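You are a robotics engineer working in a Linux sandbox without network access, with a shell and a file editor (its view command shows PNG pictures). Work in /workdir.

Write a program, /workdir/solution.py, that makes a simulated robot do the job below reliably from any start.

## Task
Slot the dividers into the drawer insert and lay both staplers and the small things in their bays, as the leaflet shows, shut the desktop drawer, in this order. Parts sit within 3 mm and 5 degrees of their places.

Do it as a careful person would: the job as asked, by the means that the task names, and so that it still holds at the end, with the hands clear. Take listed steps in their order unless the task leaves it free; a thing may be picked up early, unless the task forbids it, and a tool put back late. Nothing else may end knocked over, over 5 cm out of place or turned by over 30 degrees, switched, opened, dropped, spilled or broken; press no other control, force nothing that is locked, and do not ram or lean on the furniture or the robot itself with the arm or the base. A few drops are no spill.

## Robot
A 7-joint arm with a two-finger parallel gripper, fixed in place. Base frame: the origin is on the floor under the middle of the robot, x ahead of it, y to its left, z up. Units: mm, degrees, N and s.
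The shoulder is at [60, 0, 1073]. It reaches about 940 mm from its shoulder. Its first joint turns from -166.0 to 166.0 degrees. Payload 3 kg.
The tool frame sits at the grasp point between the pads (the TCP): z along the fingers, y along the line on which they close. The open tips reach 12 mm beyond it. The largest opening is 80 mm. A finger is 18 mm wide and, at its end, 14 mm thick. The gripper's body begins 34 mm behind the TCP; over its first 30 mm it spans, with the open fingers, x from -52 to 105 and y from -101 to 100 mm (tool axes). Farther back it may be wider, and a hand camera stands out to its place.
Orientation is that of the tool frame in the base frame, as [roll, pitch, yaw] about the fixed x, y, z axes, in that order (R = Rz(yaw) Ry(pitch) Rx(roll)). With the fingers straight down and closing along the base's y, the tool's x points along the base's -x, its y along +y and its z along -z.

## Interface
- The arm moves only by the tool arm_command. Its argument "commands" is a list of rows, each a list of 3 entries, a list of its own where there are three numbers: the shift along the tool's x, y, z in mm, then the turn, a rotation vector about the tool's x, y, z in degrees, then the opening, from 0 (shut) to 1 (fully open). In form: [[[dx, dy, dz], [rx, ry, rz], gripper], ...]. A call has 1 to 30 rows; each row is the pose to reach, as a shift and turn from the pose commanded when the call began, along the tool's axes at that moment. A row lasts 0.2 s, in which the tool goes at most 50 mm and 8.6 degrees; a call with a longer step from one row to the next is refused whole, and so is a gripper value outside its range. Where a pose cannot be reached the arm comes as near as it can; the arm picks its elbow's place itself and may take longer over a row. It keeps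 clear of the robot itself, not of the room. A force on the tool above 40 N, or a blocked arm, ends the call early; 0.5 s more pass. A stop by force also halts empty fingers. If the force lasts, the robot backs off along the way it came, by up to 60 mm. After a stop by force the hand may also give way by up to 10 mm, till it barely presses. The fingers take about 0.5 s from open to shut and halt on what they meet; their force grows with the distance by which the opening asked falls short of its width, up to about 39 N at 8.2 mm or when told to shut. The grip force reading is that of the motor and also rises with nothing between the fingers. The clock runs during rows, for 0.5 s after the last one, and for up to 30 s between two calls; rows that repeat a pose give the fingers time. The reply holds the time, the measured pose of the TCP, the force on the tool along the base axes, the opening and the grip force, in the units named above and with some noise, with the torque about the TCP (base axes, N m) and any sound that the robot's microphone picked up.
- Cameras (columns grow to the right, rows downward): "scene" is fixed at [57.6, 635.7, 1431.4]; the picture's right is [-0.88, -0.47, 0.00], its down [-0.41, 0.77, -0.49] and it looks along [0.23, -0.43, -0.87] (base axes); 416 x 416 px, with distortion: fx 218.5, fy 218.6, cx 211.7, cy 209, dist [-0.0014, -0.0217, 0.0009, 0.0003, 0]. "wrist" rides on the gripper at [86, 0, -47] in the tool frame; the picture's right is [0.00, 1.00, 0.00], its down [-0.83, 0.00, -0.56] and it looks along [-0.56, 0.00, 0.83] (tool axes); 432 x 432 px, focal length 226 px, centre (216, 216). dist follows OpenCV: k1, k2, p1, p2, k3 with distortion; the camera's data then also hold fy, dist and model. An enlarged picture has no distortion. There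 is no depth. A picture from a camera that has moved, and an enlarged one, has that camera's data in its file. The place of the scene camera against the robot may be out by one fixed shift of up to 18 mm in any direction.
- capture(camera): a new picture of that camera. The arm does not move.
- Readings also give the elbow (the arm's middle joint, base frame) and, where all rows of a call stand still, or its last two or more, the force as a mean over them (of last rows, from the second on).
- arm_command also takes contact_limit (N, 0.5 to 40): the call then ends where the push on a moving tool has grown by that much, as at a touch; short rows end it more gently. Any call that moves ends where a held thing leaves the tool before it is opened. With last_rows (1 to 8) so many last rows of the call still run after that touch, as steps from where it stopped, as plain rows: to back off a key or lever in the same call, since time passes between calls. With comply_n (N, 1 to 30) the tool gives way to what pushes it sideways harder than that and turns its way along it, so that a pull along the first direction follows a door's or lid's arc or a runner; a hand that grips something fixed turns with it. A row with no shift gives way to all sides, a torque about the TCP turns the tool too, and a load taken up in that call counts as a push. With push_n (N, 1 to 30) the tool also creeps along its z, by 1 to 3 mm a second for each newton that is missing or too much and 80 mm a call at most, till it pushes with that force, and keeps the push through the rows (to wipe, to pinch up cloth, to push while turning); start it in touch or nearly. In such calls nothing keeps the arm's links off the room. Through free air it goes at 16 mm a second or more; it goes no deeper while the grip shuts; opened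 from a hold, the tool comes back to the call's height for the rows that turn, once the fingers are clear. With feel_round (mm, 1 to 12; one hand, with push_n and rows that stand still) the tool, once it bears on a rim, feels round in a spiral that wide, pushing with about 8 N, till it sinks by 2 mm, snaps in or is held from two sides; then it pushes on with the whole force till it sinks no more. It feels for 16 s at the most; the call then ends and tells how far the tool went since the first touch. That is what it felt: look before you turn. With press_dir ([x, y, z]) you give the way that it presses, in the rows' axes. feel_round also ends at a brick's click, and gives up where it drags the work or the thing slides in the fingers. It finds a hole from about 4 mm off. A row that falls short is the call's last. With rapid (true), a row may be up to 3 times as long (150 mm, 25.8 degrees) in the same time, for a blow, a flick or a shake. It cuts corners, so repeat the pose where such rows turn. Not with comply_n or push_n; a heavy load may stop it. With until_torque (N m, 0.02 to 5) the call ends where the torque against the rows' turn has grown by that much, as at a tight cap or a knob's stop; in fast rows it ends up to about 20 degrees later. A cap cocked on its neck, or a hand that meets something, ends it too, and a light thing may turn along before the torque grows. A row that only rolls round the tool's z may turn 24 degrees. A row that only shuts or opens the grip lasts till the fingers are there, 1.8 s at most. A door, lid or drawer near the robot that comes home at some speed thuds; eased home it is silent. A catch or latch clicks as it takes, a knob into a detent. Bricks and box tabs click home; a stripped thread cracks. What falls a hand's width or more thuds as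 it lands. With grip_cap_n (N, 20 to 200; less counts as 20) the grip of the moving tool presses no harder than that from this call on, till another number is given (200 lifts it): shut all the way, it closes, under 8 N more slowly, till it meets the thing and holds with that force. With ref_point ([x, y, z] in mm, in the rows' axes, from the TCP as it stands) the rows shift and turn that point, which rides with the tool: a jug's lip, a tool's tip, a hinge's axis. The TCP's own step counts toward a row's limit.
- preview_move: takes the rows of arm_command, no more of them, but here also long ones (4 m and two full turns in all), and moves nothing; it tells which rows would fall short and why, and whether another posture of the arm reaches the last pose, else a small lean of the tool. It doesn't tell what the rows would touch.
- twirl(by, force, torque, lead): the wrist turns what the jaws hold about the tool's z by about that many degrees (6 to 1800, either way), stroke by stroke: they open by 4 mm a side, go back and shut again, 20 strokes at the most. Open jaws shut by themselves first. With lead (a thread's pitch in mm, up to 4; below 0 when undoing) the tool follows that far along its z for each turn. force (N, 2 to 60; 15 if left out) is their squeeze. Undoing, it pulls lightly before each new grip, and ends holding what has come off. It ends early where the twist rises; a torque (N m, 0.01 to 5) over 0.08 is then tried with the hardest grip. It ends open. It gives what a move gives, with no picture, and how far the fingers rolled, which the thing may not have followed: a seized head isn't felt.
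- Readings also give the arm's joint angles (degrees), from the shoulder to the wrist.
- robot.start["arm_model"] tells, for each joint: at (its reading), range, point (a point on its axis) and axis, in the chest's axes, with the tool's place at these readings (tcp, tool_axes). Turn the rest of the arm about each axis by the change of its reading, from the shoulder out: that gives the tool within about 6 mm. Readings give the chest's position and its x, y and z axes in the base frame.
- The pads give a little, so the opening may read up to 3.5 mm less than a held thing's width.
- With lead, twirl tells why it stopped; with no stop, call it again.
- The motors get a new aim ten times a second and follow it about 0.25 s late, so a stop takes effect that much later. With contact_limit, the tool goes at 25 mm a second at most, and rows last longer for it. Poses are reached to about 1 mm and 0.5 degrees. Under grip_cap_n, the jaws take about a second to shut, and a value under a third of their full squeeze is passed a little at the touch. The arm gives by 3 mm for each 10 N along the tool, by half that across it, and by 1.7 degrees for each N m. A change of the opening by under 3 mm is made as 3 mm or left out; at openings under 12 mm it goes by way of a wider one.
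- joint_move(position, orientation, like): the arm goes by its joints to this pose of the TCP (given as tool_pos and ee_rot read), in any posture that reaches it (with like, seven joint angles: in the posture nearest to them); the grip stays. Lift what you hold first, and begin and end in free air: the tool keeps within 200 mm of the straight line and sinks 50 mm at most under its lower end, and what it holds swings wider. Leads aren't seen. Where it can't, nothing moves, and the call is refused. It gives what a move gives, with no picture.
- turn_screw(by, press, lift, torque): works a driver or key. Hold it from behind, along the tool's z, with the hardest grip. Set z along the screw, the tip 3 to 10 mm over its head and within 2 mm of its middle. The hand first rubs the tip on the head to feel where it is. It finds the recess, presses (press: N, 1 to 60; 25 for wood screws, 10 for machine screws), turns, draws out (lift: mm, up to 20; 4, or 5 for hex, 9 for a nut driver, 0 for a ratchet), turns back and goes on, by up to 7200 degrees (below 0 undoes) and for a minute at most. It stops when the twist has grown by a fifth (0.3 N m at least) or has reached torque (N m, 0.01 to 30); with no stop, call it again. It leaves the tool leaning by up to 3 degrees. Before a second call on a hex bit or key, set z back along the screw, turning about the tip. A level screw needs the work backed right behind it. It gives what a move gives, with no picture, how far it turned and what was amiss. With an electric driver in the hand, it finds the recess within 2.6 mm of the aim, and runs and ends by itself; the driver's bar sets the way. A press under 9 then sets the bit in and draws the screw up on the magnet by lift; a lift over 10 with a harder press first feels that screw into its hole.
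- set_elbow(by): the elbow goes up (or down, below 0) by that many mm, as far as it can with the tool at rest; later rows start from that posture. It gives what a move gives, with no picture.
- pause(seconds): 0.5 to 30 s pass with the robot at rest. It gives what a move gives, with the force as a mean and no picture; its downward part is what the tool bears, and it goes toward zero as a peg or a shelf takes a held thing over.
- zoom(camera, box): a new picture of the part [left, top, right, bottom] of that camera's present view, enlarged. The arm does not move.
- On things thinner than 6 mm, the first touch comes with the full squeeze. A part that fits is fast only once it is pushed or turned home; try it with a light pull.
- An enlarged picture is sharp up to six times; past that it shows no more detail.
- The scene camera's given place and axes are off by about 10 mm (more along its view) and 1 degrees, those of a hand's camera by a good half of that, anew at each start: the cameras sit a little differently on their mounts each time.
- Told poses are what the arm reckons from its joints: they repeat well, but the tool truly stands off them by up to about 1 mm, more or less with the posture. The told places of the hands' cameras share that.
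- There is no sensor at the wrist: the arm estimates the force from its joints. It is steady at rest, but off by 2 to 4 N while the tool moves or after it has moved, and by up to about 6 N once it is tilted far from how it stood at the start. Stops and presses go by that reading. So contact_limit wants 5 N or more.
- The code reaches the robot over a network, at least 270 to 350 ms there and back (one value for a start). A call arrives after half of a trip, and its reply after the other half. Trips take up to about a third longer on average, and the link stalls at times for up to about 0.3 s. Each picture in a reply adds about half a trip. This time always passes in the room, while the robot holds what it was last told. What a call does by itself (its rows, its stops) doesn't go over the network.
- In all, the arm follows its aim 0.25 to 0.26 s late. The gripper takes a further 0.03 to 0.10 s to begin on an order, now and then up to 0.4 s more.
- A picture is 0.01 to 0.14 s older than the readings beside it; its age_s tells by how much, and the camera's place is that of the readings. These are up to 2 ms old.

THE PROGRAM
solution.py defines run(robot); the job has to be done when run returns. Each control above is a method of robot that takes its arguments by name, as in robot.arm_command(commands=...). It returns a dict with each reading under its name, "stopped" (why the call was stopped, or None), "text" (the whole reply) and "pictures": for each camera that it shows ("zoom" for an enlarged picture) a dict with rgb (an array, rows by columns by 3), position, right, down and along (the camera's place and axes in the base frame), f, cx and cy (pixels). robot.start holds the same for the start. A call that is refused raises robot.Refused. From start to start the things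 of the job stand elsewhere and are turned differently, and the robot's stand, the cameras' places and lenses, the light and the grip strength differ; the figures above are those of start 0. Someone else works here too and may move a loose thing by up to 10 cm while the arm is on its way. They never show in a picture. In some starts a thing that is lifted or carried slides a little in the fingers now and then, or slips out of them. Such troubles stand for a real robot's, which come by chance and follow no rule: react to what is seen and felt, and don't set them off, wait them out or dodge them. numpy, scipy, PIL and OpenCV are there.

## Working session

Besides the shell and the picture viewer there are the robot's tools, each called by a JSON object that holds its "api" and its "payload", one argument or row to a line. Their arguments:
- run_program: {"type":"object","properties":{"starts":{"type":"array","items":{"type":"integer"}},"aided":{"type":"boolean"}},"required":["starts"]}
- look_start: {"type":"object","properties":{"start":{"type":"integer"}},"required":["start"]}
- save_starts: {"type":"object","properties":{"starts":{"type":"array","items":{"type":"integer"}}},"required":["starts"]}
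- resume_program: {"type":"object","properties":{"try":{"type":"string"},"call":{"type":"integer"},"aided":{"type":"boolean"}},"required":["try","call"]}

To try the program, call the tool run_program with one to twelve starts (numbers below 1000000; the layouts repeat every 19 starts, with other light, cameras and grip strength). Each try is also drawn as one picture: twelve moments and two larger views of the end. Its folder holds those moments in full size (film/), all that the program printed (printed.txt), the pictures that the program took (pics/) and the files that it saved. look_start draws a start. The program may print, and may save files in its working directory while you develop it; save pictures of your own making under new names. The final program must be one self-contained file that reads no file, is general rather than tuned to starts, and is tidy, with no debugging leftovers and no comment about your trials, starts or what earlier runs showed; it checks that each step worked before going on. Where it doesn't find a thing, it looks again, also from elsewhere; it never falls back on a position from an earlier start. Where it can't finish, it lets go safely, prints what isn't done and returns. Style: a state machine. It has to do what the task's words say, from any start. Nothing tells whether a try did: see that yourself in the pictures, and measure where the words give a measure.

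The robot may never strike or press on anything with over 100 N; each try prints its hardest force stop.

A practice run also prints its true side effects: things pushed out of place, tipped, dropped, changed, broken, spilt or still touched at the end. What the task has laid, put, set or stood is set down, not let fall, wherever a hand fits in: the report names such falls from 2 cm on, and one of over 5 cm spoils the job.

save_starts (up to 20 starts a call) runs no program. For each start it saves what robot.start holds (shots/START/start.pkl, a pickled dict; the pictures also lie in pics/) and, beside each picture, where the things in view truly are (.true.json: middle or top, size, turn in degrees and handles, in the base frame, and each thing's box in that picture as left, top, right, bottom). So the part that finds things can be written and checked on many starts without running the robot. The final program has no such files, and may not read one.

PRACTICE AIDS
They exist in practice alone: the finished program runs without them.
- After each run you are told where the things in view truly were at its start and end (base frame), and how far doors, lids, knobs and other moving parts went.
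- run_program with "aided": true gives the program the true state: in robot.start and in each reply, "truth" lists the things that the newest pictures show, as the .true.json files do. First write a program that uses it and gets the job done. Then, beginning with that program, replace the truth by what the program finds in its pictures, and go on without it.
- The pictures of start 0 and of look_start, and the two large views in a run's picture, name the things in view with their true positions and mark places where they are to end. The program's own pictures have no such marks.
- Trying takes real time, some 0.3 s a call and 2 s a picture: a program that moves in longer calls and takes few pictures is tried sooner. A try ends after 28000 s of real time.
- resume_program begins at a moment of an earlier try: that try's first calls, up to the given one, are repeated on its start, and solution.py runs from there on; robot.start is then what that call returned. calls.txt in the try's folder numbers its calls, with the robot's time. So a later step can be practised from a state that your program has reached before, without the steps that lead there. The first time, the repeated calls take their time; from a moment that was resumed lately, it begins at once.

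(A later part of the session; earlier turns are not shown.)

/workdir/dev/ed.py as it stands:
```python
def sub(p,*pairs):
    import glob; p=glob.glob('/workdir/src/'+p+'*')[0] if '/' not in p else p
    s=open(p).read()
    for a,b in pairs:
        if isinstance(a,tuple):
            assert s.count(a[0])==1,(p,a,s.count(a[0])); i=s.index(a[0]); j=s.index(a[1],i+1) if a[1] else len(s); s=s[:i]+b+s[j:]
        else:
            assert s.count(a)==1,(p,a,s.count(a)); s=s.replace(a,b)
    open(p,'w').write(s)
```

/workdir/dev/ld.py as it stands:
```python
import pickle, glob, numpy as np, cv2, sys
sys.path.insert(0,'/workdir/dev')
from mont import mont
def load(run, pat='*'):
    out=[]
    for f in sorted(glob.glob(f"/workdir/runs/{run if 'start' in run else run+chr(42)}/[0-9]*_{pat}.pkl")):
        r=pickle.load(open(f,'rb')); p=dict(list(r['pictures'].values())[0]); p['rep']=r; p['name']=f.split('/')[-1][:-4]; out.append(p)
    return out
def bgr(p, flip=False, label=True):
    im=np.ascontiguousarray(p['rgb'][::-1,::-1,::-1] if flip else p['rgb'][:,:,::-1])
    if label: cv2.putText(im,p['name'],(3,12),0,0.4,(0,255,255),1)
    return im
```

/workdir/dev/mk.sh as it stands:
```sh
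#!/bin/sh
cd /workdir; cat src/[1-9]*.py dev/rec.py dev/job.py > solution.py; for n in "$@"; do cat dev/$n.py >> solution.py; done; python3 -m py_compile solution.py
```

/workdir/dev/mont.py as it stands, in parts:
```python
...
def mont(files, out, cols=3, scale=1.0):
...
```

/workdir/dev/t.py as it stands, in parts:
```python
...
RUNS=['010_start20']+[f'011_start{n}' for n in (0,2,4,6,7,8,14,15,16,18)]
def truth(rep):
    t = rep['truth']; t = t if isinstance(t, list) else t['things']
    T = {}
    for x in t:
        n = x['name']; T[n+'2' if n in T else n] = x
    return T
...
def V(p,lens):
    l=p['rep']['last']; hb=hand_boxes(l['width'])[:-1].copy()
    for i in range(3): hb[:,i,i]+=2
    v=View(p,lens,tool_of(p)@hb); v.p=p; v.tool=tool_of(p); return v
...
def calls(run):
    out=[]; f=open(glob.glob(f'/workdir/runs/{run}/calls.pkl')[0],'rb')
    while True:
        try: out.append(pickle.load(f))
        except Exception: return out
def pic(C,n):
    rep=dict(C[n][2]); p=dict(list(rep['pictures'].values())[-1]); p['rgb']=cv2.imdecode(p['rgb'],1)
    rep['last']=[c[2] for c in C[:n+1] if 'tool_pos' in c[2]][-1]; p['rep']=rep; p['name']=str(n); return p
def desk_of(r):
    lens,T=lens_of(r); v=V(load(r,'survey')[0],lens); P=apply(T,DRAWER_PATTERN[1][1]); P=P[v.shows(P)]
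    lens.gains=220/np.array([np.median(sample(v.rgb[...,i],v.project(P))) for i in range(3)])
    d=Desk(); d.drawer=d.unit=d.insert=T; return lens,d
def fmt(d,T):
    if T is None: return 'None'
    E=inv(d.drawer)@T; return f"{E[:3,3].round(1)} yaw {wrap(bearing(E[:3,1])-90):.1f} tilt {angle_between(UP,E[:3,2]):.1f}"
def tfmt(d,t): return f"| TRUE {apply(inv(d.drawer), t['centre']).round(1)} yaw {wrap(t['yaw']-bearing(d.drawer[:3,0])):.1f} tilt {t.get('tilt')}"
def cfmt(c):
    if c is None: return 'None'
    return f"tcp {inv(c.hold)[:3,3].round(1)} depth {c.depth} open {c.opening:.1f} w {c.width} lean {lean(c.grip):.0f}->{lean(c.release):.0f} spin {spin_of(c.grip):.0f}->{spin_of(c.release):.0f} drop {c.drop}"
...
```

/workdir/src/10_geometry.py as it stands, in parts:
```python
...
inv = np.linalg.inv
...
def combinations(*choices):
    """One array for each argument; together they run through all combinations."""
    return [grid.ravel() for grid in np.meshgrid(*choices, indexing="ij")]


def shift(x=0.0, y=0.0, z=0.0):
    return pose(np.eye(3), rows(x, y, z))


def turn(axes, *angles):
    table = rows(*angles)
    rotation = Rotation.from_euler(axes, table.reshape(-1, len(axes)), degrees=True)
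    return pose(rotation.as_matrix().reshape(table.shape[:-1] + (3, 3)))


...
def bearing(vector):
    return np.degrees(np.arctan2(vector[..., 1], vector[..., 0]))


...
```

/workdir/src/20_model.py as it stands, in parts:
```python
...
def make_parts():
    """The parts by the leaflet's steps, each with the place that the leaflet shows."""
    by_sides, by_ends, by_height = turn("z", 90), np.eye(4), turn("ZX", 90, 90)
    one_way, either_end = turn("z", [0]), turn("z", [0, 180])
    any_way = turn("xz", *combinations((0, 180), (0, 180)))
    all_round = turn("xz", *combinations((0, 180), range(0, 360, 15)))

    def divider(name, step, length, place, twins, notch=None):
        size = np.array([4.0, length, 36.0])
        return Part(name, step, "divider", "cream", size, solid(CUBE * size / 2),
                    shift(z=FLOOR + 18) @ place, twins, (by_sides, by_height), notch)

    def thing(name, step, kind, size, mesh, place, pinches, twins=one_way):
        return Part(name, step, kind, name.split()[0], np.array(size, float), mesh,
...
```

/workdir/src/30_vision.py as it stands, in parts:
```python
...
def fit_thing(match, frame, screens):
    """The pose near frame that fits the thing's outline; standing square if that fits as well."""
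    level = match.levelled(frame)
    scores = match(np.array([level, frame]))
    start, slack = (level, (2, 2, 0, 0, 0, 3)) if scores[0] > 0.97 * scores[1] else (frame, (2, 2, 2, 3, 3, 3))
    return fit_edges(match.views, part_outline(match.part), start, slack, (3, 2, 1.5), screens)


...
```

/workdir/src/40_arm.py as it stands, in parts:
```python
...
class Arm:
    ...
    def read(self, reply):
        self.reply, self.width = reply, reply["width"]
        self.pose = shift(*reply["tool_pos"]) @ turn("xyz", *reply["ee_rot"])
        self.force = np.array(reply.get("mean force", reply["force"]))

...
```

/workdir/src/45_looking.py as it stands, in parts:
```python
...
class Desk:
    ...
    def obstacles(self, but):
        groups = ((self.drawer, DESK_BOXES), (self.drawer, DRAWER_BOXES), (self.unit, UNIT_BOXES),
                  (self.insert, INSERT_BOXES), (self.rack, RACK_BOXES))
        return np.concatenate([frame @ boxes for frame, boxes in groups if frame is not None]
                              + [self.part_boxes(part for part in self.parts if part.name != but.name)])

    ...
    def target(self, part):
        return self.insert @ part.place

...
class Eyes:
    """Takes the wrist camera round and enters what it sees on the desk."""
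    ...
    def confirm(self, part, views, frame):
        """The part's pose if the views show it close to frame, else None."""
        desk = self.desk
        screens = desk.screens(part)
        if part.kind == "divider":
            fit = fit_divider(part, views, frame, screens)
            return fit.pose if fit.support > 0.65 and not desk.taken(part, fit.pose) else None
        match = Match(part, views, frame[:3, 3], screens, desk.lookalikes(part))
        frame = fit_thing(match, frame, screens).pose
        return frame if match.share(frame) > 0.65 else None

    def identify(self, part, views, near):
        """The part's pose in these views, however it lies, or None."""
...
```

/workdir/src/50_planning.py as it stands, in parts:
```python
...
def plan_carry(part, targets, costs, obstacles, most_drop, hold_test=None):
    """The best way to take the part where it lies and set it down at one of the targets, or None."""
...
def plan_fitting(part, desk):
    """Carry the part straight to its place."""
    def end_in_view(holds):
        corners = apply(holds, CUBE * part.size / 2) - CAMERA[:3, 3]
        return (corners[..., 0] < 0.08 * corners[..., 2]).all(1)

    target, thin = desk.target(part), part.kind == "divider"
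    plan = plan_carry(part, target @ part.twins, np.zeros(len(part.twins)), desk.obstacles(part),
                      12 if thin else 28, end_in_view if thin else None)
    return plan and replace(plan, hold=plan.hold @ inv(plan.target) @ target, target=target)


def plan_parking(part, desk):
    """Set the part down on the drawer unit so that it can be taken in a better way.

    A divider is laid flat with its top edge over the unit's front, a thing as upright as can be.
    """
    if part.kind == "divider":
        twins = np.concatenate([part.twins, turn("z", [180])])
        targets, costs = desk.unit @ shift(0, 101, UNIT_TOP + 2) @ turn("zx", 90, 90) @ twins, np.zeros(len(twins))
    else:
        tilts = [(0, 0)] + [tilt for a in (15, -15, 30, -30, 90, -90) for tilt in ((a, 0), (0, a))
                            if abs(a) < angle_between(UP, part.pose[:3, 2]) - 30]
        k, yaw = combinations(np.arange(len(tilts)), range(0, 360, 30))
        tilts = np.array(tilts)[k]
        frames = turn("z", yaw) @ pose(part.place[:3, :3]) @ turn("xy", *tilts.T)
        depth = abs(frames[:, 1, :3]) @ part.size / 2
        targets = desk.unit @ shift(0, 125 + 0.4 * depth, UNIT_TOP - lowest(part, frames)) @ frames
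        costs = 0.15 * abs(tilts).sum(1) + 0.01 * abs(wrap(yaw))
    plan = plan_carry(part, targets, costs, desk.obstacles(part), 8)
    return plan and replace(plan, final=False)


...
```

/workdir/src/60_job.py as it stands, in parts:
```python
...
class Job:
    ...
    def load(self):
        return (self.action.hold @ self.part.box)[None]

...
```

```bash
cd /workdir && python3 - <<'E'
exec(open('dev/ed.py').read())
sub('20',("range(0, 360, 15)))","range(0, 360, 30)))"))
sub('50',(("    target, thin = desk.target(part)","def plan_parking"),'''    target, obstacles = desk.target(part), desk.obstacles(part)
    if part.kind == "divider":
        plan = plan_carry(part, target @ part.twins, np.zeros(len(part.twins)), obstacles, 12, end_in_view)
        return plan and replace(plan, hold=plan.hold @ inv(plan.target) @ target, target=target)
    twin, tilt = combinations(np.arange(len(part.twins)), (0, -8) if part.kind == "tape" else (0,))
    edge = shift(0, part.size[1] / 2, -part.size[2] / 2)
    targets = target @ edge @ turn("x", tilt) @ inv(edge) @ part.twins[twin]
    return plan_carry(part, targets, 0.1 * abs(tilt), obstacles, 28)


'''))
sub('45',("""        frame = fit_thing(match, frame, screens).pose
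""","""        frame = fit_thing(match, frame, screens).pose
        if part.kind == "tape":
            frame = frame @ turn("z", bearing((inv(frame) @ desk.insert)[:3, 0]))
"""))
E
cat > tmp/a.py <<'E'
exec(open('/workdir/dev/t.py').read())
for r in RUNS[:int(sys.argv[1])]:
    lens,d=desk_of(r); e=Eyes(None,d)
    for p in d.parts[:4]: p.pose=d.target(p)
    print(r)
    for p in d.parts[4:]:
        P=load(r,'th_'+p.colour)[-2:]; t=truth(P[0]['rep'])[p.name]; t0=time.time()
        p.pose=e.identify(p,[V(q,lens) for q in P],np.array(t['centre'])+(8,-8,5)); print('  ',p.name,fmt(d,p.pose),tfmt(d,t),f'{time.time()-t0:.1f}s')
    for p in d.parts[4:]:
        if p.pose is None: continue
        t=time.time(); c=plan_fitting(p,d); print('     ',p.name,cfmt(c),f'{time.time()-t:.1f}s'); p.pose=d.target(p)
E
python3 tmp/a.py 11
```

```text
010_start20
   red stapler [235.1  -1.3 773.5] yaw -179.9 tilt 0.0 | TRUE [235.3  -2.1 773. ] yaw -180.0 tilt 0 0.5s
   blue stapler [306.9  -1.5 773.5] yaw -179.9 tilt 0.0 | TRUE [307.4  -2.1 773. ] yaw -180.0 tilt 0 0.5s
   orange tape roll [472.  -13.8 749.5] yaw 0.0 tilt 0.0 | TRUE [472.2 -14.  749. ] yaw 154.0 tilt 0 0.6s
   green staple remover [387.    1.5 765.5] yaw -0.1 tilt 0.0 | TRUE [387.3   1.5 765. ] yaw 0.0 tilt 0 0.3s
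   yellow staple refill [ 397.2 -117.6  759.5] yaw 127.9 tilt 1.2 | TRUE [ 397.3 -117.2  759. ] yaw 128.0 tilt 0 0.4s
      red stapler tcp [-0.  -1.  11.4] depth 25.0 open 50.0 w 34.0 lean 5->5 spin -29->-64 drop 0 0.0s
      blue stapler tcp [-0.  -1.  11.4] depth 25.0 open 50.0 w 34.0 lean 5->5 spin -22->-57 drop 0 0.0s
      orange tape roll tcp [-0.  -0.  11.7] depth 10.0 open 64.0 w 48.0 lean 0->8 spin 142->-133 drop 15 5.4s
      green staple remover tcp [-0.  -1.8 10.5] depth 10.0 open 44.0 w 28.0 lean 10->10 spin -15->-49 drop 0 0.0s
      yellow staple refill tcp [-0.  -0.  12.7] depth 10.0 open 52.0 w 36.0 lean 1->0 spin -61->129 drop 6 0.4s
011_start0
   red stapler [234.9  -1.2 773.5] yaw -179.8 tilt 0.0 | TRUE [235.2  -2.2 773. ] yaw -179.8 tilt 0 0.4s
   blue stapler [305.3 -49.3 773.5] yaw -3.5 tilt 0.0 | TRUE [305.4 -52.2 773. ] yaw -2.8 tilt 0 0.4s
   orange tape roll [387.   89.1 757.5] yaw 0.0 tilt 0.0 | TRUE [387.  88. 757.] yaw 0.2 tilt 0 0.6s
   green staple remover [448.3  26.9 763. ] yaw 86.1 tilt 9.8 | TRUE [448.7  25.3 762. ] yaw 86.2 tilt 11 0.3s
   yellow staple refill [438.9 -86.9 758.2] yaw 105.5 tilt 9.6 | TRUE [439.1 -87.9 758. ] yaw 105.2 tilt 11 0.4s
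      red stapler tcp [-0.  -1.  11.4] depth 25.0 open 50.0 w 34.0 lean 5->5 spin -30->-62 drop 0 0.0s
      blue stapler tcp [-0.  -1.  11.4] depth 25.0 open 50.0 w 34.0 lean 5->5 spin 154->-56 drop 0 0.0s
      orange tape roll tcp [-0.  -0.  11.7] depth 10.0 open 64.0 w 48.0 lean 0->8 spin -20->17 drop 15 9.2s
      green staple remover tcp [-0.  -1.8 10.5] depth 10.0 open 44.0 w 28.0 lean 20->10 spin 73->-49 drop 0 0.0s
      yellow staple refill tcp [-0.  -0.  12.7] depth 10.0 open 52.0 w 36.0 lean 10->0 spin -84->130 drop 6 0.4s
011_start2
   red stapler [234.3  -1.9 773.5] yaw -179.4 tilt 0.0 | TRUE [235.1  -2.1 773. ] yaw -180.0 tilt 0 0.4s
   blue stapler [306.5  -1.8 773.5] yaw -179.7 tilt 0.0 | TRUE [307.1  -2.1 773. ] yaw -180.0 tilt 0 0.4s
   orange tape roll [473.3  53.1 749.5] yaw 0.0 tilt 0.0 | TRUE [473.1  53.  749. ] yaw -24.0 tilt 0 0.6s
   green staple remover [380.2  23.1 765.5] yaw 122.3 tilt 0.0 | TRUE [380.1  23.  765. ] yaw 122.0 tilt 0 0.3s
   yellow staple refill [408.1 -73.9 759. ] yaw 111.0 tilt 0.0 | TRUE [408.1 -74.  759. ] yaw 111.0 tilt 0 0.4s
      red stapler tcp [-0.  -1.  11.4] depth 25.0 open 50.0 w 34.0 lean 5->5 spin -17->-50 drop 0 0.1s
      blue stapler tcp [-0.  -1.  11.4] depth 25.0 open 50.0 w 34.0 lean 5->5 spin -11->-43 drop 0 0.1s
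      orange tape roll tcp [-0.9 -0.5 11.7] depth 10.0 open 64.0 w 48.0 lean 5->11 spin 117->-88 drop 15 1.8s
      green staple remover tcp [-0.  -1.8 10.5] depth 10.0 open 44.0 w 28.0 lean 10->10 spin 115->-36 drop 0 0.0s
      yellow staple refill tcp [-0.  -0.  12.7] depth 10.0 open 52.0 w 36.0 lean 0->0 spin -70->145 drop 6 0.4s
011_start4
   red stapler [235.1  -1.4 773.5] yaw -179.9 tilt 0.0 | TRUE [234.9  -0.7 773. ] yaw -179.9 tilt 0 0.4s
   blue stapler [306.9  -1.3 773.5] yaw -180.0 tilt 0.0 | TRUE [306.3  -1.3 773. ] yaw -179.9 tilt 0 0.4s
   orange tape roll [448.2  31.8 754.4] yaw 0.0 tilt 11.3 | TRUE [448.4  32.2 754. ] yaw -92.9 tilt 11 0.6s
   green staple remover [366.   17.6 765.5] yaw -173.5 tilt 0.0 | TRUE [366.4  17.9 765. ] yaw -173.9 tilt 0 0.3s
   yellow staple refill [415.9 117.8 759. ] yaw -60.8 tilt 0.0 | TRUE [415.7 118.4 759. ] yaw -60.9 tilt 0 0.4s
      red stapler tcp [-0.  -1.  11.4] depth 25.0 open 50.0 w 34.0 lean 5->5 spin -30->-62 drop 0 0.0s
      blue stapler tcp [-0.  -1.  11.4] depth 25.0 open 50.0 w 34.0 lean 5->5 spin -24->-56 drop 0 0.0s
      orange tape roll tcp [-1.  -0.  11.7] depth 10.0 open 64.0 w 48.0 lean 6->11 spin 76->-103 drop 15 7.4s
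      green staple remover tcp [-0.  -3.3 12.2] depth 8.0 open 44.0 w 28.0 lean 15->15 spin -13->131 drop 0 0.1s
      yellow staple refill tcp [-0.  -0.  12.7] depth 10.0 open 52.0 w 36.0 lean 0->0 spin 101->130 drop 6 0.2s
011_start6
   red stapler [235.   -1.4 773.5] yaw -179.9 tilt 0.0 | TRUE [235.1  -1.3 773. ] yaw -179.9 tilt 0 0.5s
   blue stapler [306.5  -1.5 773.5] yaw -179.7 tilt 0.0 | TRUE [307.2  -1.1 773. ] yaw -179.9 tilt 0 0.5s
   orange tape roll [412.2  72.1 757.5] yaw 0.0 tilt 0.0 | TRUE [412.4  72.  757. ] yaw -18.9 tilt 0 0.6s
   green staple remover [439.   -5.9 764.1] yaw -57.7 tilt 13.3 | TRUE [439.4  -5.8 764. ] yaw -58.9 tilt 13 0.3s
   yellow staple refill [ 404.5 -106.1  759. ] yaw 138.2 tilt 0.0 | TRUE [ 404.3 -106.3  759. ] yaw 138.1 tilt 0 0.4s
      red stapler tcp [-0.  -1.  11.4] depth 25.0 open 50.0 w 34.0 lean 5->5 spin -19->-48 drop 0 0.1s
      blue stapler tcp [-0.  -1.  11.4] depth 25.0 open 50.0 w 34.0 lean 5->5 spin -13->-42 drop 0 0.0s
      orange tape roll tcp [-2.1 -3.6 11.6] depth 10.0 open 64.0 w 48.0 lean 20->25 spin -40->90 drop 18 1.4s
      green staple remover tcp [-0.  -1.8 10.5] depth 10.0 open 44.0 w 28.0 lean 7->10 spin -64->-36 drop 0 0.0s
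      yellow staple refill tcp [-0.  -0.  12.7] depth 10.0 open 52.0 w 36.0 lean 0->0 spin -44->145 drop 6 0.4s
011_start7
   red stapler [233.7  -2.5 773.5] yaw -179.9 tilt 0.0 | TRUE [234.6  -1.3 773. ] yaw 179.9 tilt 0 0.5s
   blue stapler [261.8 111.4 773.5] yaw -86.7 tilt 0.0 | TRUE [262.4 112.5 773. ] yaw -87.1 tilt 0 0.5s
   orange tape roll [438.8  88.9 755.7] yaw -0.0 tilt 14.7 | TRUE [438.4  90.2 755. ] yaw -43.1 tilt 15 0.6s
   green staple remover [444.9   1.2 762. ] yaw -21.1 tilt 10.6 | TRUE [445.3   2.5 762. ] yaw -21.1 tilt 13 0.3s
   yellow staple refill None | TRUE [ 411.7 -129.7  758. ] yaw 71.9 tilt 16 0.4s
      red stapler tcp [-0.  -1.  11.4] depth 25.0 open 50.0 w 34.0 lean 5->5 spin -13->-50 drop 0 0.1s
      blue stapler tcp [-0.  -1.  11.4] depth 25.0 open 50.0 w 34.0 lean 5->5 spin 78->-42 drop 0 0.0s
      orange tape roll tcp [-1.   0.  11.7] depth 10.0 open 64.0 w 48.0 lean 10->11 spin -92->95 drop 15 7.6s
      green staple remover tcp [-0.  -1.8 10.5] depth 10.0 open 44.0 w 28.0 lean 10->10 spin -20->-34 drop 0 0.0s
011_start8
   red stapler [235.2  -2.8 773.5] yaw 179.9 tilt 0.0 | TRUE [235.6  -2.8 773. ] yaw 179.7 tilt 0 0.4s
   blue stapler [306.9  -3.6 773.5] yaw -179.9 tilt 0.0 | TRUE [307.7  -3.2 773. ] yaw 179.7 tilt 0 0.4s
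   orange tape roll [387.5  86.1 757.5] yaw 0.0 tilt 0.0 | TRUE [387.4  86.9 757. ] yaw -0.3 tilt 0 0.6s
   green staple remover [470.4  36.9 757.5] yaw 38.5 tilt 0.0 | TRUE [470.5  36.9 757. ] yaw 38.7 tilt 0 0.3s
   yellow staple refill [ 353.3 -124.8  759. ] yaw 125.1 tilt 0.0 | TRUE [ 353.  -124.3  759. ] yaw 124.7 tilt 0 0.4s
      red stapler tcp [-0.  -1.  11.4] depth 25.0 open 50.0 w 34.0 lean 5->5 spin -23->-52 drop 0 0.1s
      blue stapler tcp [-0.  -1.  11.4] depth 25.0 open 50.0 w 34.0 lean 5->5 spin -17->-46 drop 0 0.0s
      orange tape roll tcp [-1.  -1.8 11.7] depth 10.0 open 64.0 w 48.0 lean 10->9 spin -44->27 drop 18 4.9s
      green staple remover tcp [-0.  -3.6  9.9] depth 10.0 open 44.9 w 28.0 lean 21->20 spin -150->140 drop 2 0.1s
      yellow staple refill tcp [-0.  -0.  12.7] depth 10.0 open 52.0 w 36.0 lean 0->0 spin -63->140 drop 6 0.4s
011_start14
   red stapler [297.2 110.8 773.5] yaw 150.4 tilt 0.0 | TRUE [296.2 110.3 773. ] yaw 149.7 tilt 0 0.4s
   blue stapler [311.5 -78.2 773.5] yaw -2.5 tilt 0.0 | TRUE [311.4 -78.6 773. ] yaw -2.3 tilt 0 0.4s
   orange tape roll [403.9  70.7 757.5] yaw 0.0 tilt 0.0 | TRUE [402.8  70.8 757. ] yaw -77.3 tilt 0 0.6s
   green staple remover [465.5 -20.8 757.5] yaw 0.1 tilt 0.0 | TRUE [465.2 -20.8 757. ] yaw -0.3 tilt 0 0.3s
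   yellow staple refill [399.8 -41.1 759. ] yaw 30.2 tilt 0.0 | TRUE [399.3 -40.9 759. ] yaw 29.7 tilt 0 0.4s
      red stapler tcp [ 0.   2.2 12.2] depth 25.0 open 50.0 w 34.0 lean 10->10 spin 126->124 drop 0 0.0s
      blue stapler tcp [-0.  -1.  11.4] depth 25.0 open 50.0 w 34.0 lean 5->5 spin 160->-50 drop 0 0.0s
      orange tape roll tcp [-0.5 -0.9 11.7] depth 10.0 open 64.0 w 48.0 lean 5->11 spin -46->83 drop 15 5.4s
      green staple remover tcp [-0.  -1.8 10.5] depth 10.0 open 44.0 w 28.0 lean 10->10 spin -8->-44 drop 0 0.0s
      yellow staple refill tcp [-0.  -6.  12.7] depth 10.0 open 52.0 w 36.0 lean 0->0 spin 18->-44 drop 6 0.4s
011_start15
   red stapler [234.7  -1.  773.5] yaw 180.0 tilt 0.0 | TRUE [234.9  -1.6 773. ] yaw -179.9 tilt 0 0.5s
   blue stapler [262.1 142.6 773.5] yaw 89.2 tilt 0.0 | TRUE [262.9 142.7 769. ] yaw 91.1 tilt 14 0.5s
   orange tape roll [386.6  88.6 757.5] yaw 0.0 tilt 0.0 | TRUE [386.7  88.5 757. ] yaw 0.1 tilt 0 0.6s
   green staple remover [359.2 -35.2 765.5] yaw -100.8 tilt 0.0 | TRUE [359.4 -35.3 765. ] yaw -100.9 tilt 0 0.3s
   yellow staple refill [ 353.6 -121.6  759. ] yaw -119.4 tilt 0.0 | TRUE [ 353.9 -121.6  759. ] yaw -118.9 tilt 0 0.4s
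      red stapler tcp [-0.  -1.  11.4] depth 25.0 open 50.0 w 34.0 lean 5->5 spin -31->-60 drop 0 0.1s
      blue stapler tcp [ 0.   2.2 12.2] depth 25.0 open 52.2 w 34.0 lean 11->10 spin 59->125 drop 0 0.0s
      orange tape roll tcp [-0.  -0.  11.7] depth 10.0 open 64.0 w 48.0 lean 0->8 spin -21->18 drop 15 6.6s
      green staple remover tcp [-0.  -1.8 10.5] depth 10.0 open 44.0 w 28.0 lean 10->10 spin -121->-48 drop 0 0.0s
      yellow staple refill tcp [-0.  -0.  12.7] depth 10.0 open 52.0 w 36.0 lean 0->0 spin 43->131 drop 6 0.4s
011_start16
   red stapler [235.   -2.7 773.5] yaw -179.8 tilt 0.0 | TRUE [234.3  -1.8 773. ] yaw 179.9 tilt 0 0.5s
   blue stapler [306.6  -3.  773.5] yaw -179.8 tilt 0.0 | TRUE [306.4  -1.9 773. ] yaw 179.9 tilt 0 0.5s
   orange tape roll [387.3  87.2 757.5] yaw 0.0 tilt 0.0 | TRUE [386.5  87.8 757. ] yaw -0.1 tilt 0 0.6s
   green staple remover [444.2   1.9 763.2] yaw -51.9 tilt 11.7 | TRUE [444.3   2.8 763. ] yaw -53.1 tilt 11 0.4s
   yellow staple refill [ 388.8 -137.6  756.1] yaw -83.2 tilt 14.7 | TRUE [ 388.2 -136.4  756. ] yaw -83.1 tilt 15 0.4s
      red stapler tcp [-0.  -1.  11.4] depth 25.0 open 50.0 w 34.0 lean 5->5 spin -20->-54 drop 0 0.1s
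      blue stapler tcp [-0.  -1.  11.4] depth 25.0 open 50.0 w 34.0 lean 5->5 spin -13->-47 drop 0 0.0s
      orange tape roll tcp [-0.  -0.  11.7] depth 10.0 open 64.0 w 48.0 lean 0->8 spin -11->29 drop 15 10.9s
      green staple remover tcp [-0.  -1.8 10.5] depth 10.0 open 44.0 w 28.0 lean 8->10 spin -56->-40 drop 0 0.0s
      yellow staple refill tcp [-0.  -0.  12.7] depth 10.0 open 52.0 w 36.0 lean 15->0 spin 98->140 drop 6 0.4s
011_start18
   red stapler [234.9  -1.3 773.5] yaw -180.0 tilt 0.0 | TRUE [234.8  -1.  773. ] yaw -179.9 tilt 0 0.4s
   blue stapler [ 312.4 -115.3  773.5] yaw -18.4 tilt 0.0 | TRUE [ 312.1 -116.   773. ] yaw -18.9 tilt 0 0.4s
   orange tape roll [386.6  89.2 757.5] yaw 0.0 tilt 0.0 | TRUE [386.6  89.2 757. ] yaw 0.1 tilt 0 0.6s
   green staple remover [473.2 -29.4 757.5] yaw -168.9 tilt 0.0 | TRUE [473.1 -29.4 757. ] yaw -168.9 tilt 0 0.3s
   yellow staple refill [322.8  32.1 759. ] yaw 90.9 tilt 0.0 | TRUE [322.4  31.8 759. ] yaw 91.1 tilt 0 0.4s
      red stapler tcp [-0.  -1.  11.4] depth 25.0 open 50.0 w 34.0 lean 5->5 spin -20->-54 drop 0 0.1s
      blue stapler tcp [-0.  -1.  11.4] depth 25.0 open 50.0 w 34.0 lean 5->5 spin 154->-47 drop 0 0.0s
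      orange tape roll tcp [-0.  -0.  11.7] depth 10.0 open 64.0 w 48.0 lean 0->8 spin 139->-152 drop 15 11.0s
      green staple remover tcp [-0.  -3.3 12.2] depth 8.0 open 44.0 w 28.0 lean 15->15 spin 11->140 drop 0 0.1s
      yellow staple refill tcp [-0.  -0.  12.7] depth 10.0 open 52.0 w 36.0 lean 0->0 spin -103->140 drop 6 0.4s
```

```bash
cd /workdir && dev/mk.sh && wc -l solution.py
```

```text
1650 solution.py
```

{"api": "run_program", "payload": {
  "starts": [19,21,25,26],
  "aided": true
}}

```text
start 19: the program ran to its end; ended at 1345 s after 639 calls; force stops 7, the hardest at 176 N; side effects: none; picture: runs/019_start19/film.png
truly, at the start (base frame, mm): plain divider middle [140.0, 727.0, 766.0], turned -59.0 degrees; plain divider middle [177.0, 666.0, 766.0], turned -59.0 degrees; notched divider middle [196.0, 635.0, 766.0], turned -59.0 degrees; short divider middle [160.0, 697.0, 766.0], turned -59.0 degrees; red stapler middle [559.0, 354.0, 773.0], turned 135.0 degrees; blue stapler middle [573.0, 269.0, 773.0], turned -48.0 degrees; yellow staple refill middle [642.0, 149.0, 758.0], turned 61.0 degrees; green staple remover middle [729.0, 222.0, 762.0], turned 41.0 degrees; orange tape roll middle [730.0, 310.0, 757.0], turned -45.0 degrees; desktop drawer middle [358.0, 485.0, 777.0], slid to 200.0 (shut 0.0, open 200.0); stationery board middle [615.0, 297.0, 744.0], turned -45.0 degrees
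truly, at the end (base frame, mm): plain divider middle [344.0, 568.0, 781.0], turned 135.0 degrees; plain divider middle [394.0, 519.0, 781.0], turned -45.0 degrees; notched divider middle [445.0, 468.0, 781.0], turned 135.0 degrees; short divider middle [478.0, 605.0, 846.0], turned -135.0 degrees; red stapler middle [559.0, 354.0, 773.0], turned 135.0 degrees; blue stapler middle [573.0, 269.0, 773.0], turned -48.0 degrees; yellow staple refill middle [642.0, 149.0, 758.0], turned 61.0 degrees; green staple remover middle [729.0, 222.0, 762.0], turned 41.0 degrees; orange tape roll middle [730.0, 310.0, 757.0], turned -45.0 degrees; desktop drawer middle [359.0, 484.0, 777.0], slid to 199.9 (shut 0.0, open 200.0); drawer insert middle [395.0, 517.0, 776.0], turned -45.0 degrees; stationery board middle [615.0, 297.0, 744.0], turned -45.0 degrees; desktop drawer unit middle [541.0, 668.0, 792.0], turned -45.0 degrees
truly, parts that move: desktop drawer slides from 0 (shut) to 200 (open) mm: 200 at the start, 199.9 to 200 on the way, 199.9 at the end

start 21: the program ran to its end; ended at 1109 s after 546 calls; force stops 0; side effects: none; picture: runs/019_start21/film.png
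truly, at the start (base frame, mm): plain divider middle [597.0, 323.0, 766.0], turned -90.0 degrees; plain divider middle [596.0, 251.0, 766.0], turned -90.0 degrees; notched divider middle [596.0, 215.0, 766.0], turned -90.0 degrees; short divider middle [598.0, 287.0, 766.0], turned -90.0 degrees; red stapler middle [645.0, -245.0, 773.0], turned 90.0 degrees; blue stapler middle [645.0, -317.0, 773.0], turned 90.0 degrees; yellow staple refill middle [573.0, -418.0, 759.0], turned 21.0 degrees; green staple remover middle [670.0, -390.0, 765.0], turned 32.0 degrees; orange tape roll middle [700.0, -483.0, 749.0], turned -114.0 degrees; desktop drawer middle [596.0, -10.0, 777.0], slid to 200.0 (shut 0.0, open 200.0); drawer insert middle [647.0, -10.0, 776.0], turned -90.0 degrees
truly, at the end (base frame, mm): plain divider middle [646.0, 60.0, 781.0], turned 90.0 degrees; plain divider middle [646.0, -9.0, 781.0], turned 90.0 degrees; notched divider middle [645.0, -82.0, 781.0], turned 90.0 degrees; short divider middle [645.0, -84.0, 781.0], turned 180.0 degrees; red stapler middle [646.0, 97.0, 788.0], turned 90.0 degrees; blue stapler middle [636.0, 27.0, 788.0], turned 88.0 degrees; yellow staple refill middle [573.0, -418.0, 759.0], turned 21.0 degrees; green staple remover middle [670.0, -390.0, 765.0], turned 32.0 degrees; orange tape roll middle [700.0, -483.0, 749.0], turned -114.0 degrees; desktop drawer middle [596.0, -10.0, 777.0], slid to 200.0 (shut 0.0, open 200.0); drawer insert middle [646.0, -12.0, 776.0], turned -90.0 degrees; desktop drawer unit middle [855.0, -10.0, 792.0], turned -90.0 degrees; divider rack middle [596.0, 268.0, 750.0], turned -91.0 degrees
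truly, parts that move: desktop drawer slides from 0 (shut) to 200 (open) mm: 200 at the start, 199.9 to 200 on the way, 200 at the end

start 25: the program crashed; ended at 1737 s after 871 calls; force stops 0; side effects: none; picture: runs/019_start25/film.png
truly, at the start (base frame, mm): plain divider middle [303.0, 680.0, 766.0], turned -50.0 degrees; plain divider middle [349.0, 624.0, 766.0], turned -50.0 degrees; notched divider middle [372.0, 597.0, 766.0], turned -50.0 degrees; short divider middle [327.0, 653.0, 766.0], turned -50.0 degrees; red stapler middle [700.0, 283.0, 773.0], turned 135.0 degrees; blue stapler middle [751.0, 232.0, 773.0], turned 135.0 degrees; yellow staple refill middle [745.0, 89.0, 759.0], turned 93.0 degrees; green staple remover middle [841.0, 135.0, 764.0], turned -104.0 degrees; orange tape roll middle [877.0, 209.0, 757.0], turned -64.0 degrees; desktop drawer middle [499.0, 414.0, 777.0], slid to 200.0 (shut 0.0, open 200.0); drawer insert middle [535.0, 450.0, 776.0], turned -45.0 degrees; divider rack middle [338.0, 638.0, 750.0], turned -50.0 degrees; desktop drawer unit middle [682.0, 598.0, 792.0], turned -45.0 degrees
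truly, at the end (base frame, mm): plain divider middle [483.0, 502.0, 781.0], turned -45.0 degrees; plain divider middle [533.0, 453.0, 781.0], turned 135.0 degrees; notched divider middle [584.0, 402.0, 781.0], turned 135.0 degrees; short divider middle [586.0, 401.0, 781.0], turned -135.0 degrees; red stapler middle [457.0, 528.0, 788.0], turned 135.0 degrees; blue stapler middle [508.0, 478.0, 788.0], turned 135.0 degrees; yellow staple refill middle [525.0, 393.0, 774.0], turned -45.0 degrees; green staple remover middle [592.0, 462.0, 780.0], turned -45.0 degrees; orange tape roll middle [577.0, 343.0, 772.0], turned 87.0 degrees; desktop drawer middle [499.0, 414.0, 777.0], slid to 199.8 (shut 0.0, open 200.0); drawer insert middle [534.0, 451.0, 776.0], turned -45.0 degrees; desktop drawer unit middle [682.0, 598.0, 792.0], turned -45.0 degrees; divider rack middle [338.0, 638.0, 750.0], turned -50.0 degrees; stationery board middle [757.0, 226.0, 744.0], turned -45.0 degrees
truly, parts that move: desktop drawer slides from 0 (shut) to 200 (open) mm: 200 at the start, 199.8 to 200 on the way, 199.8 at the end
Traceback (most recent call last):
  File "solution.py", line 1648, in run
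    try: job.run()
         ~~~~~~~^^
  File "solution.py", line 1322, in run
    state = self.step(state)
  File "solution.py", line 1621, in step
    new = super().step(state)
  File "solution.py", line 1329, in step
    return getattr(self, state.name.lower())()
           ~~~~~~~~~~~~~~~~~~~~~~~~~~~~~~~~~^^
  File "solution.py", line 1531, in review
    part.pose = self.eyes.confirm(part, views)
                ~~~~~~~~~~~~~~~~~^^^^^^^^^^^^^
TypeError: Eyes.confirm() missing 1 required positional argument: 'frame'

start 26: the program ran to its end; ended at 1025 s after 500 calls; force stops 0; side effects: none; picture: runs/019_start26/film.png
truly, at the start (base frame, mm): plain divider middle [154.0, 524.0, 766.0], turned -46.0 degrees; plain divider middle [204.0, 473.0, 766.0], turned -46.0 degrees; notched divider middle [229.0, 447.0, 766.0], turned -46.0 degrees; short divider middle [180.0, 500.0, 766.0], turned -46.0 degrees; red stapler middle [594.0, 177.0, 773.0], turned 135.0 degrees; blue stapler middle [694.0, 238.0, 773.0], turned -132.0 degrees; yellow staple refill middle [629.0, -39.0, 758.0], turned 27.0 degrees; green staple remover middle [746.0, 31.0, 762.0], turned -66.0 degrees; orange tape roll middle [803.0, 98.0, 755.0], turned -88.0 degrees; desktop drawer middle [393.0, 308.0, 777.0], slid to 200.0 (shut 0.0, open 200.0); drawer insert middle [429.0, 344.0, 776.0], turned -45.0 degrees; stationery board middle [651.0, 120.0, 744.0], turned -45.0 degrees; desktop drawer unit middle [576.0, 492.0, 792.0], turned -45.0 degrees
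truly, at the end (base frame, mm): plain divider middle [376.0, 396.0, 781.0], turned -45.0 degrees; plain divider middle [426.0, 347.0, 781.0], turned -45.0 degrees; notched divider middle [477.0, 296.0, 781.0], turned -45.0 degrees; short divider middle [495.0, 475.0, 862.0], turned -135.0 degrees; red stapler middle [594.0, 177.0, 773.0], turned 135.0 degrees; blue stapler middle [694.0, 238.0, 773.0], turned -132.0 degrees; green staple remover middle [746.0, 31.0, 762.0], turned -66.0 degrees; orange tape roll middle [803.0, 98.0, 755.0], turned -88.0 degrees; desktop drawer middle [393.0, 308.0, 777.0], slid to 199.8 (shut 0.0, open 200.0); drawer insert middle [427.0, 345.0, 776.0], turned -45.0 degrees; stationery board middle [651.0, 120.0, 744.0], turned -45.0 degrees; desktop drawer unit middle [576.0, 492.0, 792.0], turned -45.0 degrees; divider rack middle [191.0, 486.0, 750.0], turned -46.0 degrees
truly, parts that move: desktop drawer slides from 0 (shut) to 200 (open) mm: 200 at the start, 199.8 to 200 on the way, 199.8 at the end
```

```bash
cd /workdir; cat > dev/lg.sh <<'E'
#!/bin/sh
# short log
grep -vE "^      (fit_divider|fit_edges|plan_)|CHOOSE|^\[.*(PLAN|CHECK|FIND)" /workdir/runs/$1/log.txt | sed 's/ cpu[0-9]*//; s/  */ /g; s/ divider//; s/yaw /y/g; s/tilt /t/g' | cut -c1-170
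E
chmod +x dev/lg.sh; dev/lg.sh 019_start25 | head -150
```

```text
[0 t0] SURVEY 
 insert [0. 0. 0.] y0.0 t0.0 | TRUE [ 0. -0.1 776. ] y0.1 t0 [759.0, 793.0]
 mount [-0.9 2.6 5.6] [-0.1 -0.7 -0.6] gains [ 98.1 101.9 114. ] unit [-0.3 -1.2 0. ] y0.0 t0.0
 seen [-326. -2.6 766.2] y-5.2 t0.1 | TRUE [-326.7 -2.3 766. ] y-4.9 t0 [748.0, 784.0] misfit [254.4 5.2]
 carry final True tcp in part [-0. -4.2 10.1] depth 20.0 open 20.0 w 4.0 lean 10 -> 10 spin -71 -> -45 drop 0
[26 t43] TAKE first plain
 hold [-0. -4.3 10.8] w 4.0 F [-0.6 -0.9 -1.8]
[32 t57] SQUARE first plain
 hold [ 0. -4.3 10.6] w 4.0 F [ 0.7 -1.1 1.4]
[35 t68] SLOT first plain
 fit_held_end 1.0000000000000284 (0.0s)
 let go at [-71.8 -0. 781.3] F [-1. -0.9 3.8] w 4.0
 hold [ 0. -5.3 10.6] w 12.0 F [ 0.1 -2.4 -4.2]
 insert [-0. -1. 0.] y-0.2 t0.0 | TRUE [ 0. -1.5 776. ] y0.1 t0 [759.0, 793.0]
 seen [-71.8 -0.7 781.2] y-0.1 t0.1 | TRUE [-72.1 -0.3 781. ] y0.1 t0 [763.0, 799.0] misfit [0.2 0.1]
 seen [-254.4 -8.9 765.9] y-5.2 t0.1 | TRUE [-254.5 -9.2 766. ] y-4.9 t0 [748.0, 784.0] misfit [252.9 5. ]
 carry final True tcp in part [ 0. -4.2 10.1] depth 20.0 open 20.0 w 4.0 lean 10 -> 10 spin 115 -> -39 drop 0
[66 t120] TAKE second plain
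 hold [ 0. -4.4 10.6] w 4.0 F [ 1.3 -1.1 -2.3]
[72 t135] SQUARE second plain
 hold [ 0. -4.4 10. ] w 4.0 F [ 2.2 -2.4 -1.7]
[75 t146] SLOT second plain
 fit_held_end 0.10000000000003162 (0.0s)
 let go at [ -1.9 0.3 781. ] F [-0.2 -1.5 3.1] w 4.0
 hold [ 0. -4.5 10. ] w 12.0 F [ 0. -1.1 -1.9]
 insert [ 0.1 -1.2 0. ] y-0.0 t0.0 | TRUE [ 0. -1.5 776. ] y0.1 t0 [759.0, 793.0]
 seen [ -2. -0.8 780.9] y-0.2 t0.1 | TRUE [ -2.1 -0.8 781. ] y-179.9 t0 [763.0, 799.0] misfit [0.4 0.2]
 seen [-218.6 -12. 766. ] y-5.2 t0.2 | TRUE [-219.2 -11.9 766. ] y-4.9 t0 [748.0, 784.0] misfit [289.3 5.2]
 carry final True tcp in part [-0. -4.2 10.1] depth 20.0 open 20.0 w 4.0 lean 10 -> 10 spin 117 -> -32 drop 0
[106 t199] TAKE notched
 hold [-0. -4.5 10. ] w 4.0 F [-0.2 -1.1 -2.2]
[112 t213] SQUARE notched
 hold [-0. -4.5 9.8] w 4.0 F [-1.8 -2.6 1.3]
[115 t224] SLOT notched
 fit_held_end -0.5999999999999659 (0.0s)
 let go at [ 69.9 0.1 780.8] F [ 1.3 -1.8 1. ] w 4.0
 hold [-0. -3.9 9.8] w 12.0 F [-0.3 0. -0.3]
 insert [-0.2 -1.7 0. ] y0.0 t0.0 | TRUE [ 0. -1.5 776. ] y0.1 t0 [759.0, 793.0]
 seen [ 69.9 -0.9 781.2] y-0.1 t0.1 | TRUE [ 70. -0.7 781. ] y-179.9 t0 [763.0, 799.0] misfit [0.8 0.2]
 seen [-290.3 -4.1 766.1] y-5.2 t0.1 | TRUE [-290.6 -4.3 766. ] y-4.9 t0 [748.0, 784.0] misfit [361.9 84.8]
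 carry final True tcp in part [-0. -0. 20.] depth 10.0 open 20.0 w 4.0 lean 0 -> 0 spin -68 -> -122 drop 12
[146 t277] TAKE short
 hold [ 0. 0.5 20.1] w 3.8 F [ 0.5 -0.6 -0.3]
[152 t293] SQUARE short
 hold [-0. 0.5 19.8] w 3.8 F [ 1.6 -2.4 -0.3]
[155 t303] SLOT short
 fit_held_end -4.799999999999951 (0.0s)
SLOT (short): the divider did not go down its slots
 hold [-0. 5.3 19.8] w 3.8 F [-0.4 -0.5 0.3]
[166 t320] RECOVER short
[167 t322] SQUARE short
 hold [-0. 5.3 19.6] w 3.8 F [ 0.2 -1.2 -0.2]
[170 t331] SLOT short
 fit_held_end 0.8000000000000291 (0.0s)
SLOT (short): the divider did not go down its slots
 hold [-0. 4.5 19.6] w 3.8 F [-4.8 -1.6 11.1]
[181 t347] RECOVER short
[182 t350] SQUARE short
 hold [-0. 4.5 19. ] w 3.8 F [ 1.8 -1.3 0.4]
[185 t358] SLOT short
 fit_held_end -6.499999999999945 (0.0s)
SLOT (short): the divider did not go down its slots
 hold [-0. 11. 19.] w 3.8 F [ 1. -0.2 -1.2]
[196 t375] RECOVER short
 insert [ 0.4 -1.2 0. ] y0.1 t0.0 | TRUE [ 0. -1.5 776. ] y0.1 t0 [759.0, 793.0]
 seen [ 11.5 139.3 861.4] y89.9 t0.7 | TRUE [ 1.1 138.5 862. ] y90.1 t0 [844.0, 880.0] misfit [172.6 179.8]
 carry final True tcp in part [ 0. -0. 20.] depth 10.0 open 20.0 w 4.0 lean 1 -> 0 spin 52 -> -122 drop 12
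[213 t410] TAKE short
 hold [ 0. -0.4 20.1] w 3.5 F [-0.5 -0.3 -0.5]
[218 t424] SQUARE short
 hold [ 0. -0.4 19.4] w 3.5 F [ 0.1 -2.4 0.3]
[220 t430] SLOT short
 fit_held_end 0.40000000000003055 (0.0s)
SLOT (short): the divider did not go down its slots
 hold [ 0. -0.8 19.4] w 3.5 F [ 0.3 -2.5 0.1]
[232 t451] RECOVER short
[233 t453] SQUARE short
 hold [ 0. -0.8 19. ] w 3.5 F [ 0.3 -2.9 -0.5]
[236 t462] SLOT short
 fit_held_end 0.6000000000000298 (0.0s)
SLOT (short): the divider did not go down its slots
 hold [ 0. -1.4 19. ] w 3.5 F [ 0.5 -2.6 1.1]
[247 t478] RECOVER short
[248 t481] SQUARE short
 hold [ 0. -1.4 18.8] w 3.5 F [-0.6 -2.7 -0.7]
[251 t490] SLOT short
 fit_held_end 0.20000000000003126 (0.0s)
SLOT (short): the divider did not go down its slots
 hold [ 0. -1.6 18.8] w 3.8 F [ 0.3 -2.7 1.4]
[262 t506] RECOVER short
 insert [ 0.4 -0.5 0. ] y0.2 t0.0 | TRUE [ 0. -0.1 776. ] y0.1 t0 [759.0, 793.0]
 seen [ -9.9 139.3 862.2] y89.5 t0.3 | TRUE [-10.2 139.9 862. ] y90.1 t0 [844.0, 880.0] misfit [181. 179.3]
 carry final True tcp in part [-0. -0. 20.] depth 10.0 open 20.0 w 4.0 lean 0 -> 0 spin 50 -> -122 drop 12
[279 t542] TAKE short
 hold [ 0. 0. 19.6] w 3.8 F [ 1.2 -2. -1.8]
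[284 t556] SQUARE short
 hold [ 0. 0. 19.7] w 3.8 F [-0.4 0.1 0.1]
[286 t562] SLOT short
 fit_held_end -4.199999999999953 (0.0s)
SLOT (short): the divider did not go down its slots
 hold [ 0. 4.2 19.7] w 3.8 F [-6.6 0.4 11.6]
[298 t583] RECOVER short
[299 t585] SQUARE short
 hold [ 0. 4.2 19.2] w 3.8 F [-0.2 -2.2 -1. ]
[302 t594] SLOT short
 fit_held_end -6.799999999999944 (0.0s)
SLOT (short): the divider did not go down its slots
 hold [ 0. 11. 19.2] w 3.8 F [-1.7 -1.1 0.6]
[313 t610] RECOVER short
[314 t612] SQUARE short
 hold [ 0. 11. 18.8] w 3.8 F [ 0.4 -2.6 1.4]
[317 t621] SLOT short
 fit_held_end -7.29999999999994 (0.0s)
SLOT (short): the divider did not go down its slots
 hold [ 0. 18.3 18.8] w 3.8 F [-0.8 -3.2 1.4]
[328 t637] RECOVER short
 insert [0.7 0.1 0. ] y0.3 t0.0 | TRUE [ 0.7 0.6 776. ] y0.1 t0 [759.0, 793.0]
 seen [ 18.3 139. 861.5] y90.0 t0.2 | TRUE [ 0.4 139.2 862. ] y90.1 t0 [844.0, 880.0] misfit [169.1 179.7]
 carry final True tcp in part [ 0. -0. 20.] depth 10.0 open 20.0 w 4.0 lean 0 -> 0 spin 52 -> -122 drop 12
[345 t673] TAKE short
 hold [ 0. 0.1 20.5] w 3.5 F [ 0. -0.5 -4. ]
[350 t686] SQUARE short
 hold [ 0. 0.1 19.9] w 3.5 F [ 1.1 -1.3 0.8]
[352 t693] SLOT short
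 fit_held_end 6.30000000000001 (0.0s)
SLOT (short): the divider did not go down its slots
 hold [ 0. -6.2 19.9] w 3.5 F [-2.7 -1.5 8.1]
[364 t714] RECOVER short
[365 t716] SQUARE short
 hold [ 0. -6.2 19.4] w 3.5 F [ 0.6 -3.1 0.3]
[368 t726] SLOT short
 fit_held_end -0.3999999999999666 (0.0s)
SLOT (short): the divider did not go down its slots
 hold [ 0. -5.8 19.4] w 3.5 F [-3.3 -1.4 6.3]
[379 t742] RECOVER short
[380 t744] SQUARE short
 hold [ 0. -5.8 19.5] w 3.5 F [-0.6 -1.4 -0.8]
[383 t754] SLOT short
 fit_held_end -0.3999999999999666 (0.0s)
SLOT (short): the divider did not go down its slots
 hold [ 0. -5.4 19.5] w 3.5 F [-4.2 -0.9 8. ]
[394 t770] RECOVER short
 insert [0.9 0.2 0. ] y0.3 t0.0 | TRUE [ 0.7 0.6 776. ] y0.1 t0 [759.0, 793.0]
 seen [ -5. 139.6 861.8] y89.7 t0.4 | TRUE [-19.4 139.1 862. ] y90.1 t0 [844.0, 880.0] misfit [178.5 179.4]
 carry final True tcp in part [-0. -0. 20.] depth 10.0 open 20.0 w 4.0 lean 0 -> 0 spin 51 -> -122 drop 12
[411 t806] TAKE short
 hold [-0. -0.4 20.2] w 3.5 F [ 1.2 -1.8 -1.8]
[416 t820] SQUARE short
 hold [-0. -0.4 19.8] w 3.5 F [ 0. -1.8 -0.3]
[418 t826] SLOT short
```

```bash
cd /workdir && cat > tmp/a1.py <<'E'
exec(open('/workdir/dev/t.py').read())
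import re
ims=[]
for r in ['019_start25','019_start19','019_start26']:
    C=calls(r); ns=[int(m) for m in re.findall(r'\[(\d+) t\d+ cpu\d+\] SLOT',open(f'/workdir/runs/{r}/log.txt').read())][:6]
    for n in ns:
        k=[i for i in range(n+1,n+8) if C[i][0]=='zoom']
        if k: ims.append(bgr(pic(C,k[0]),True))
mont(ims,'/workdir/tmp/m.png',6,0.6)
E
python3 tmp/a1.py
```

```text
(no output)
```

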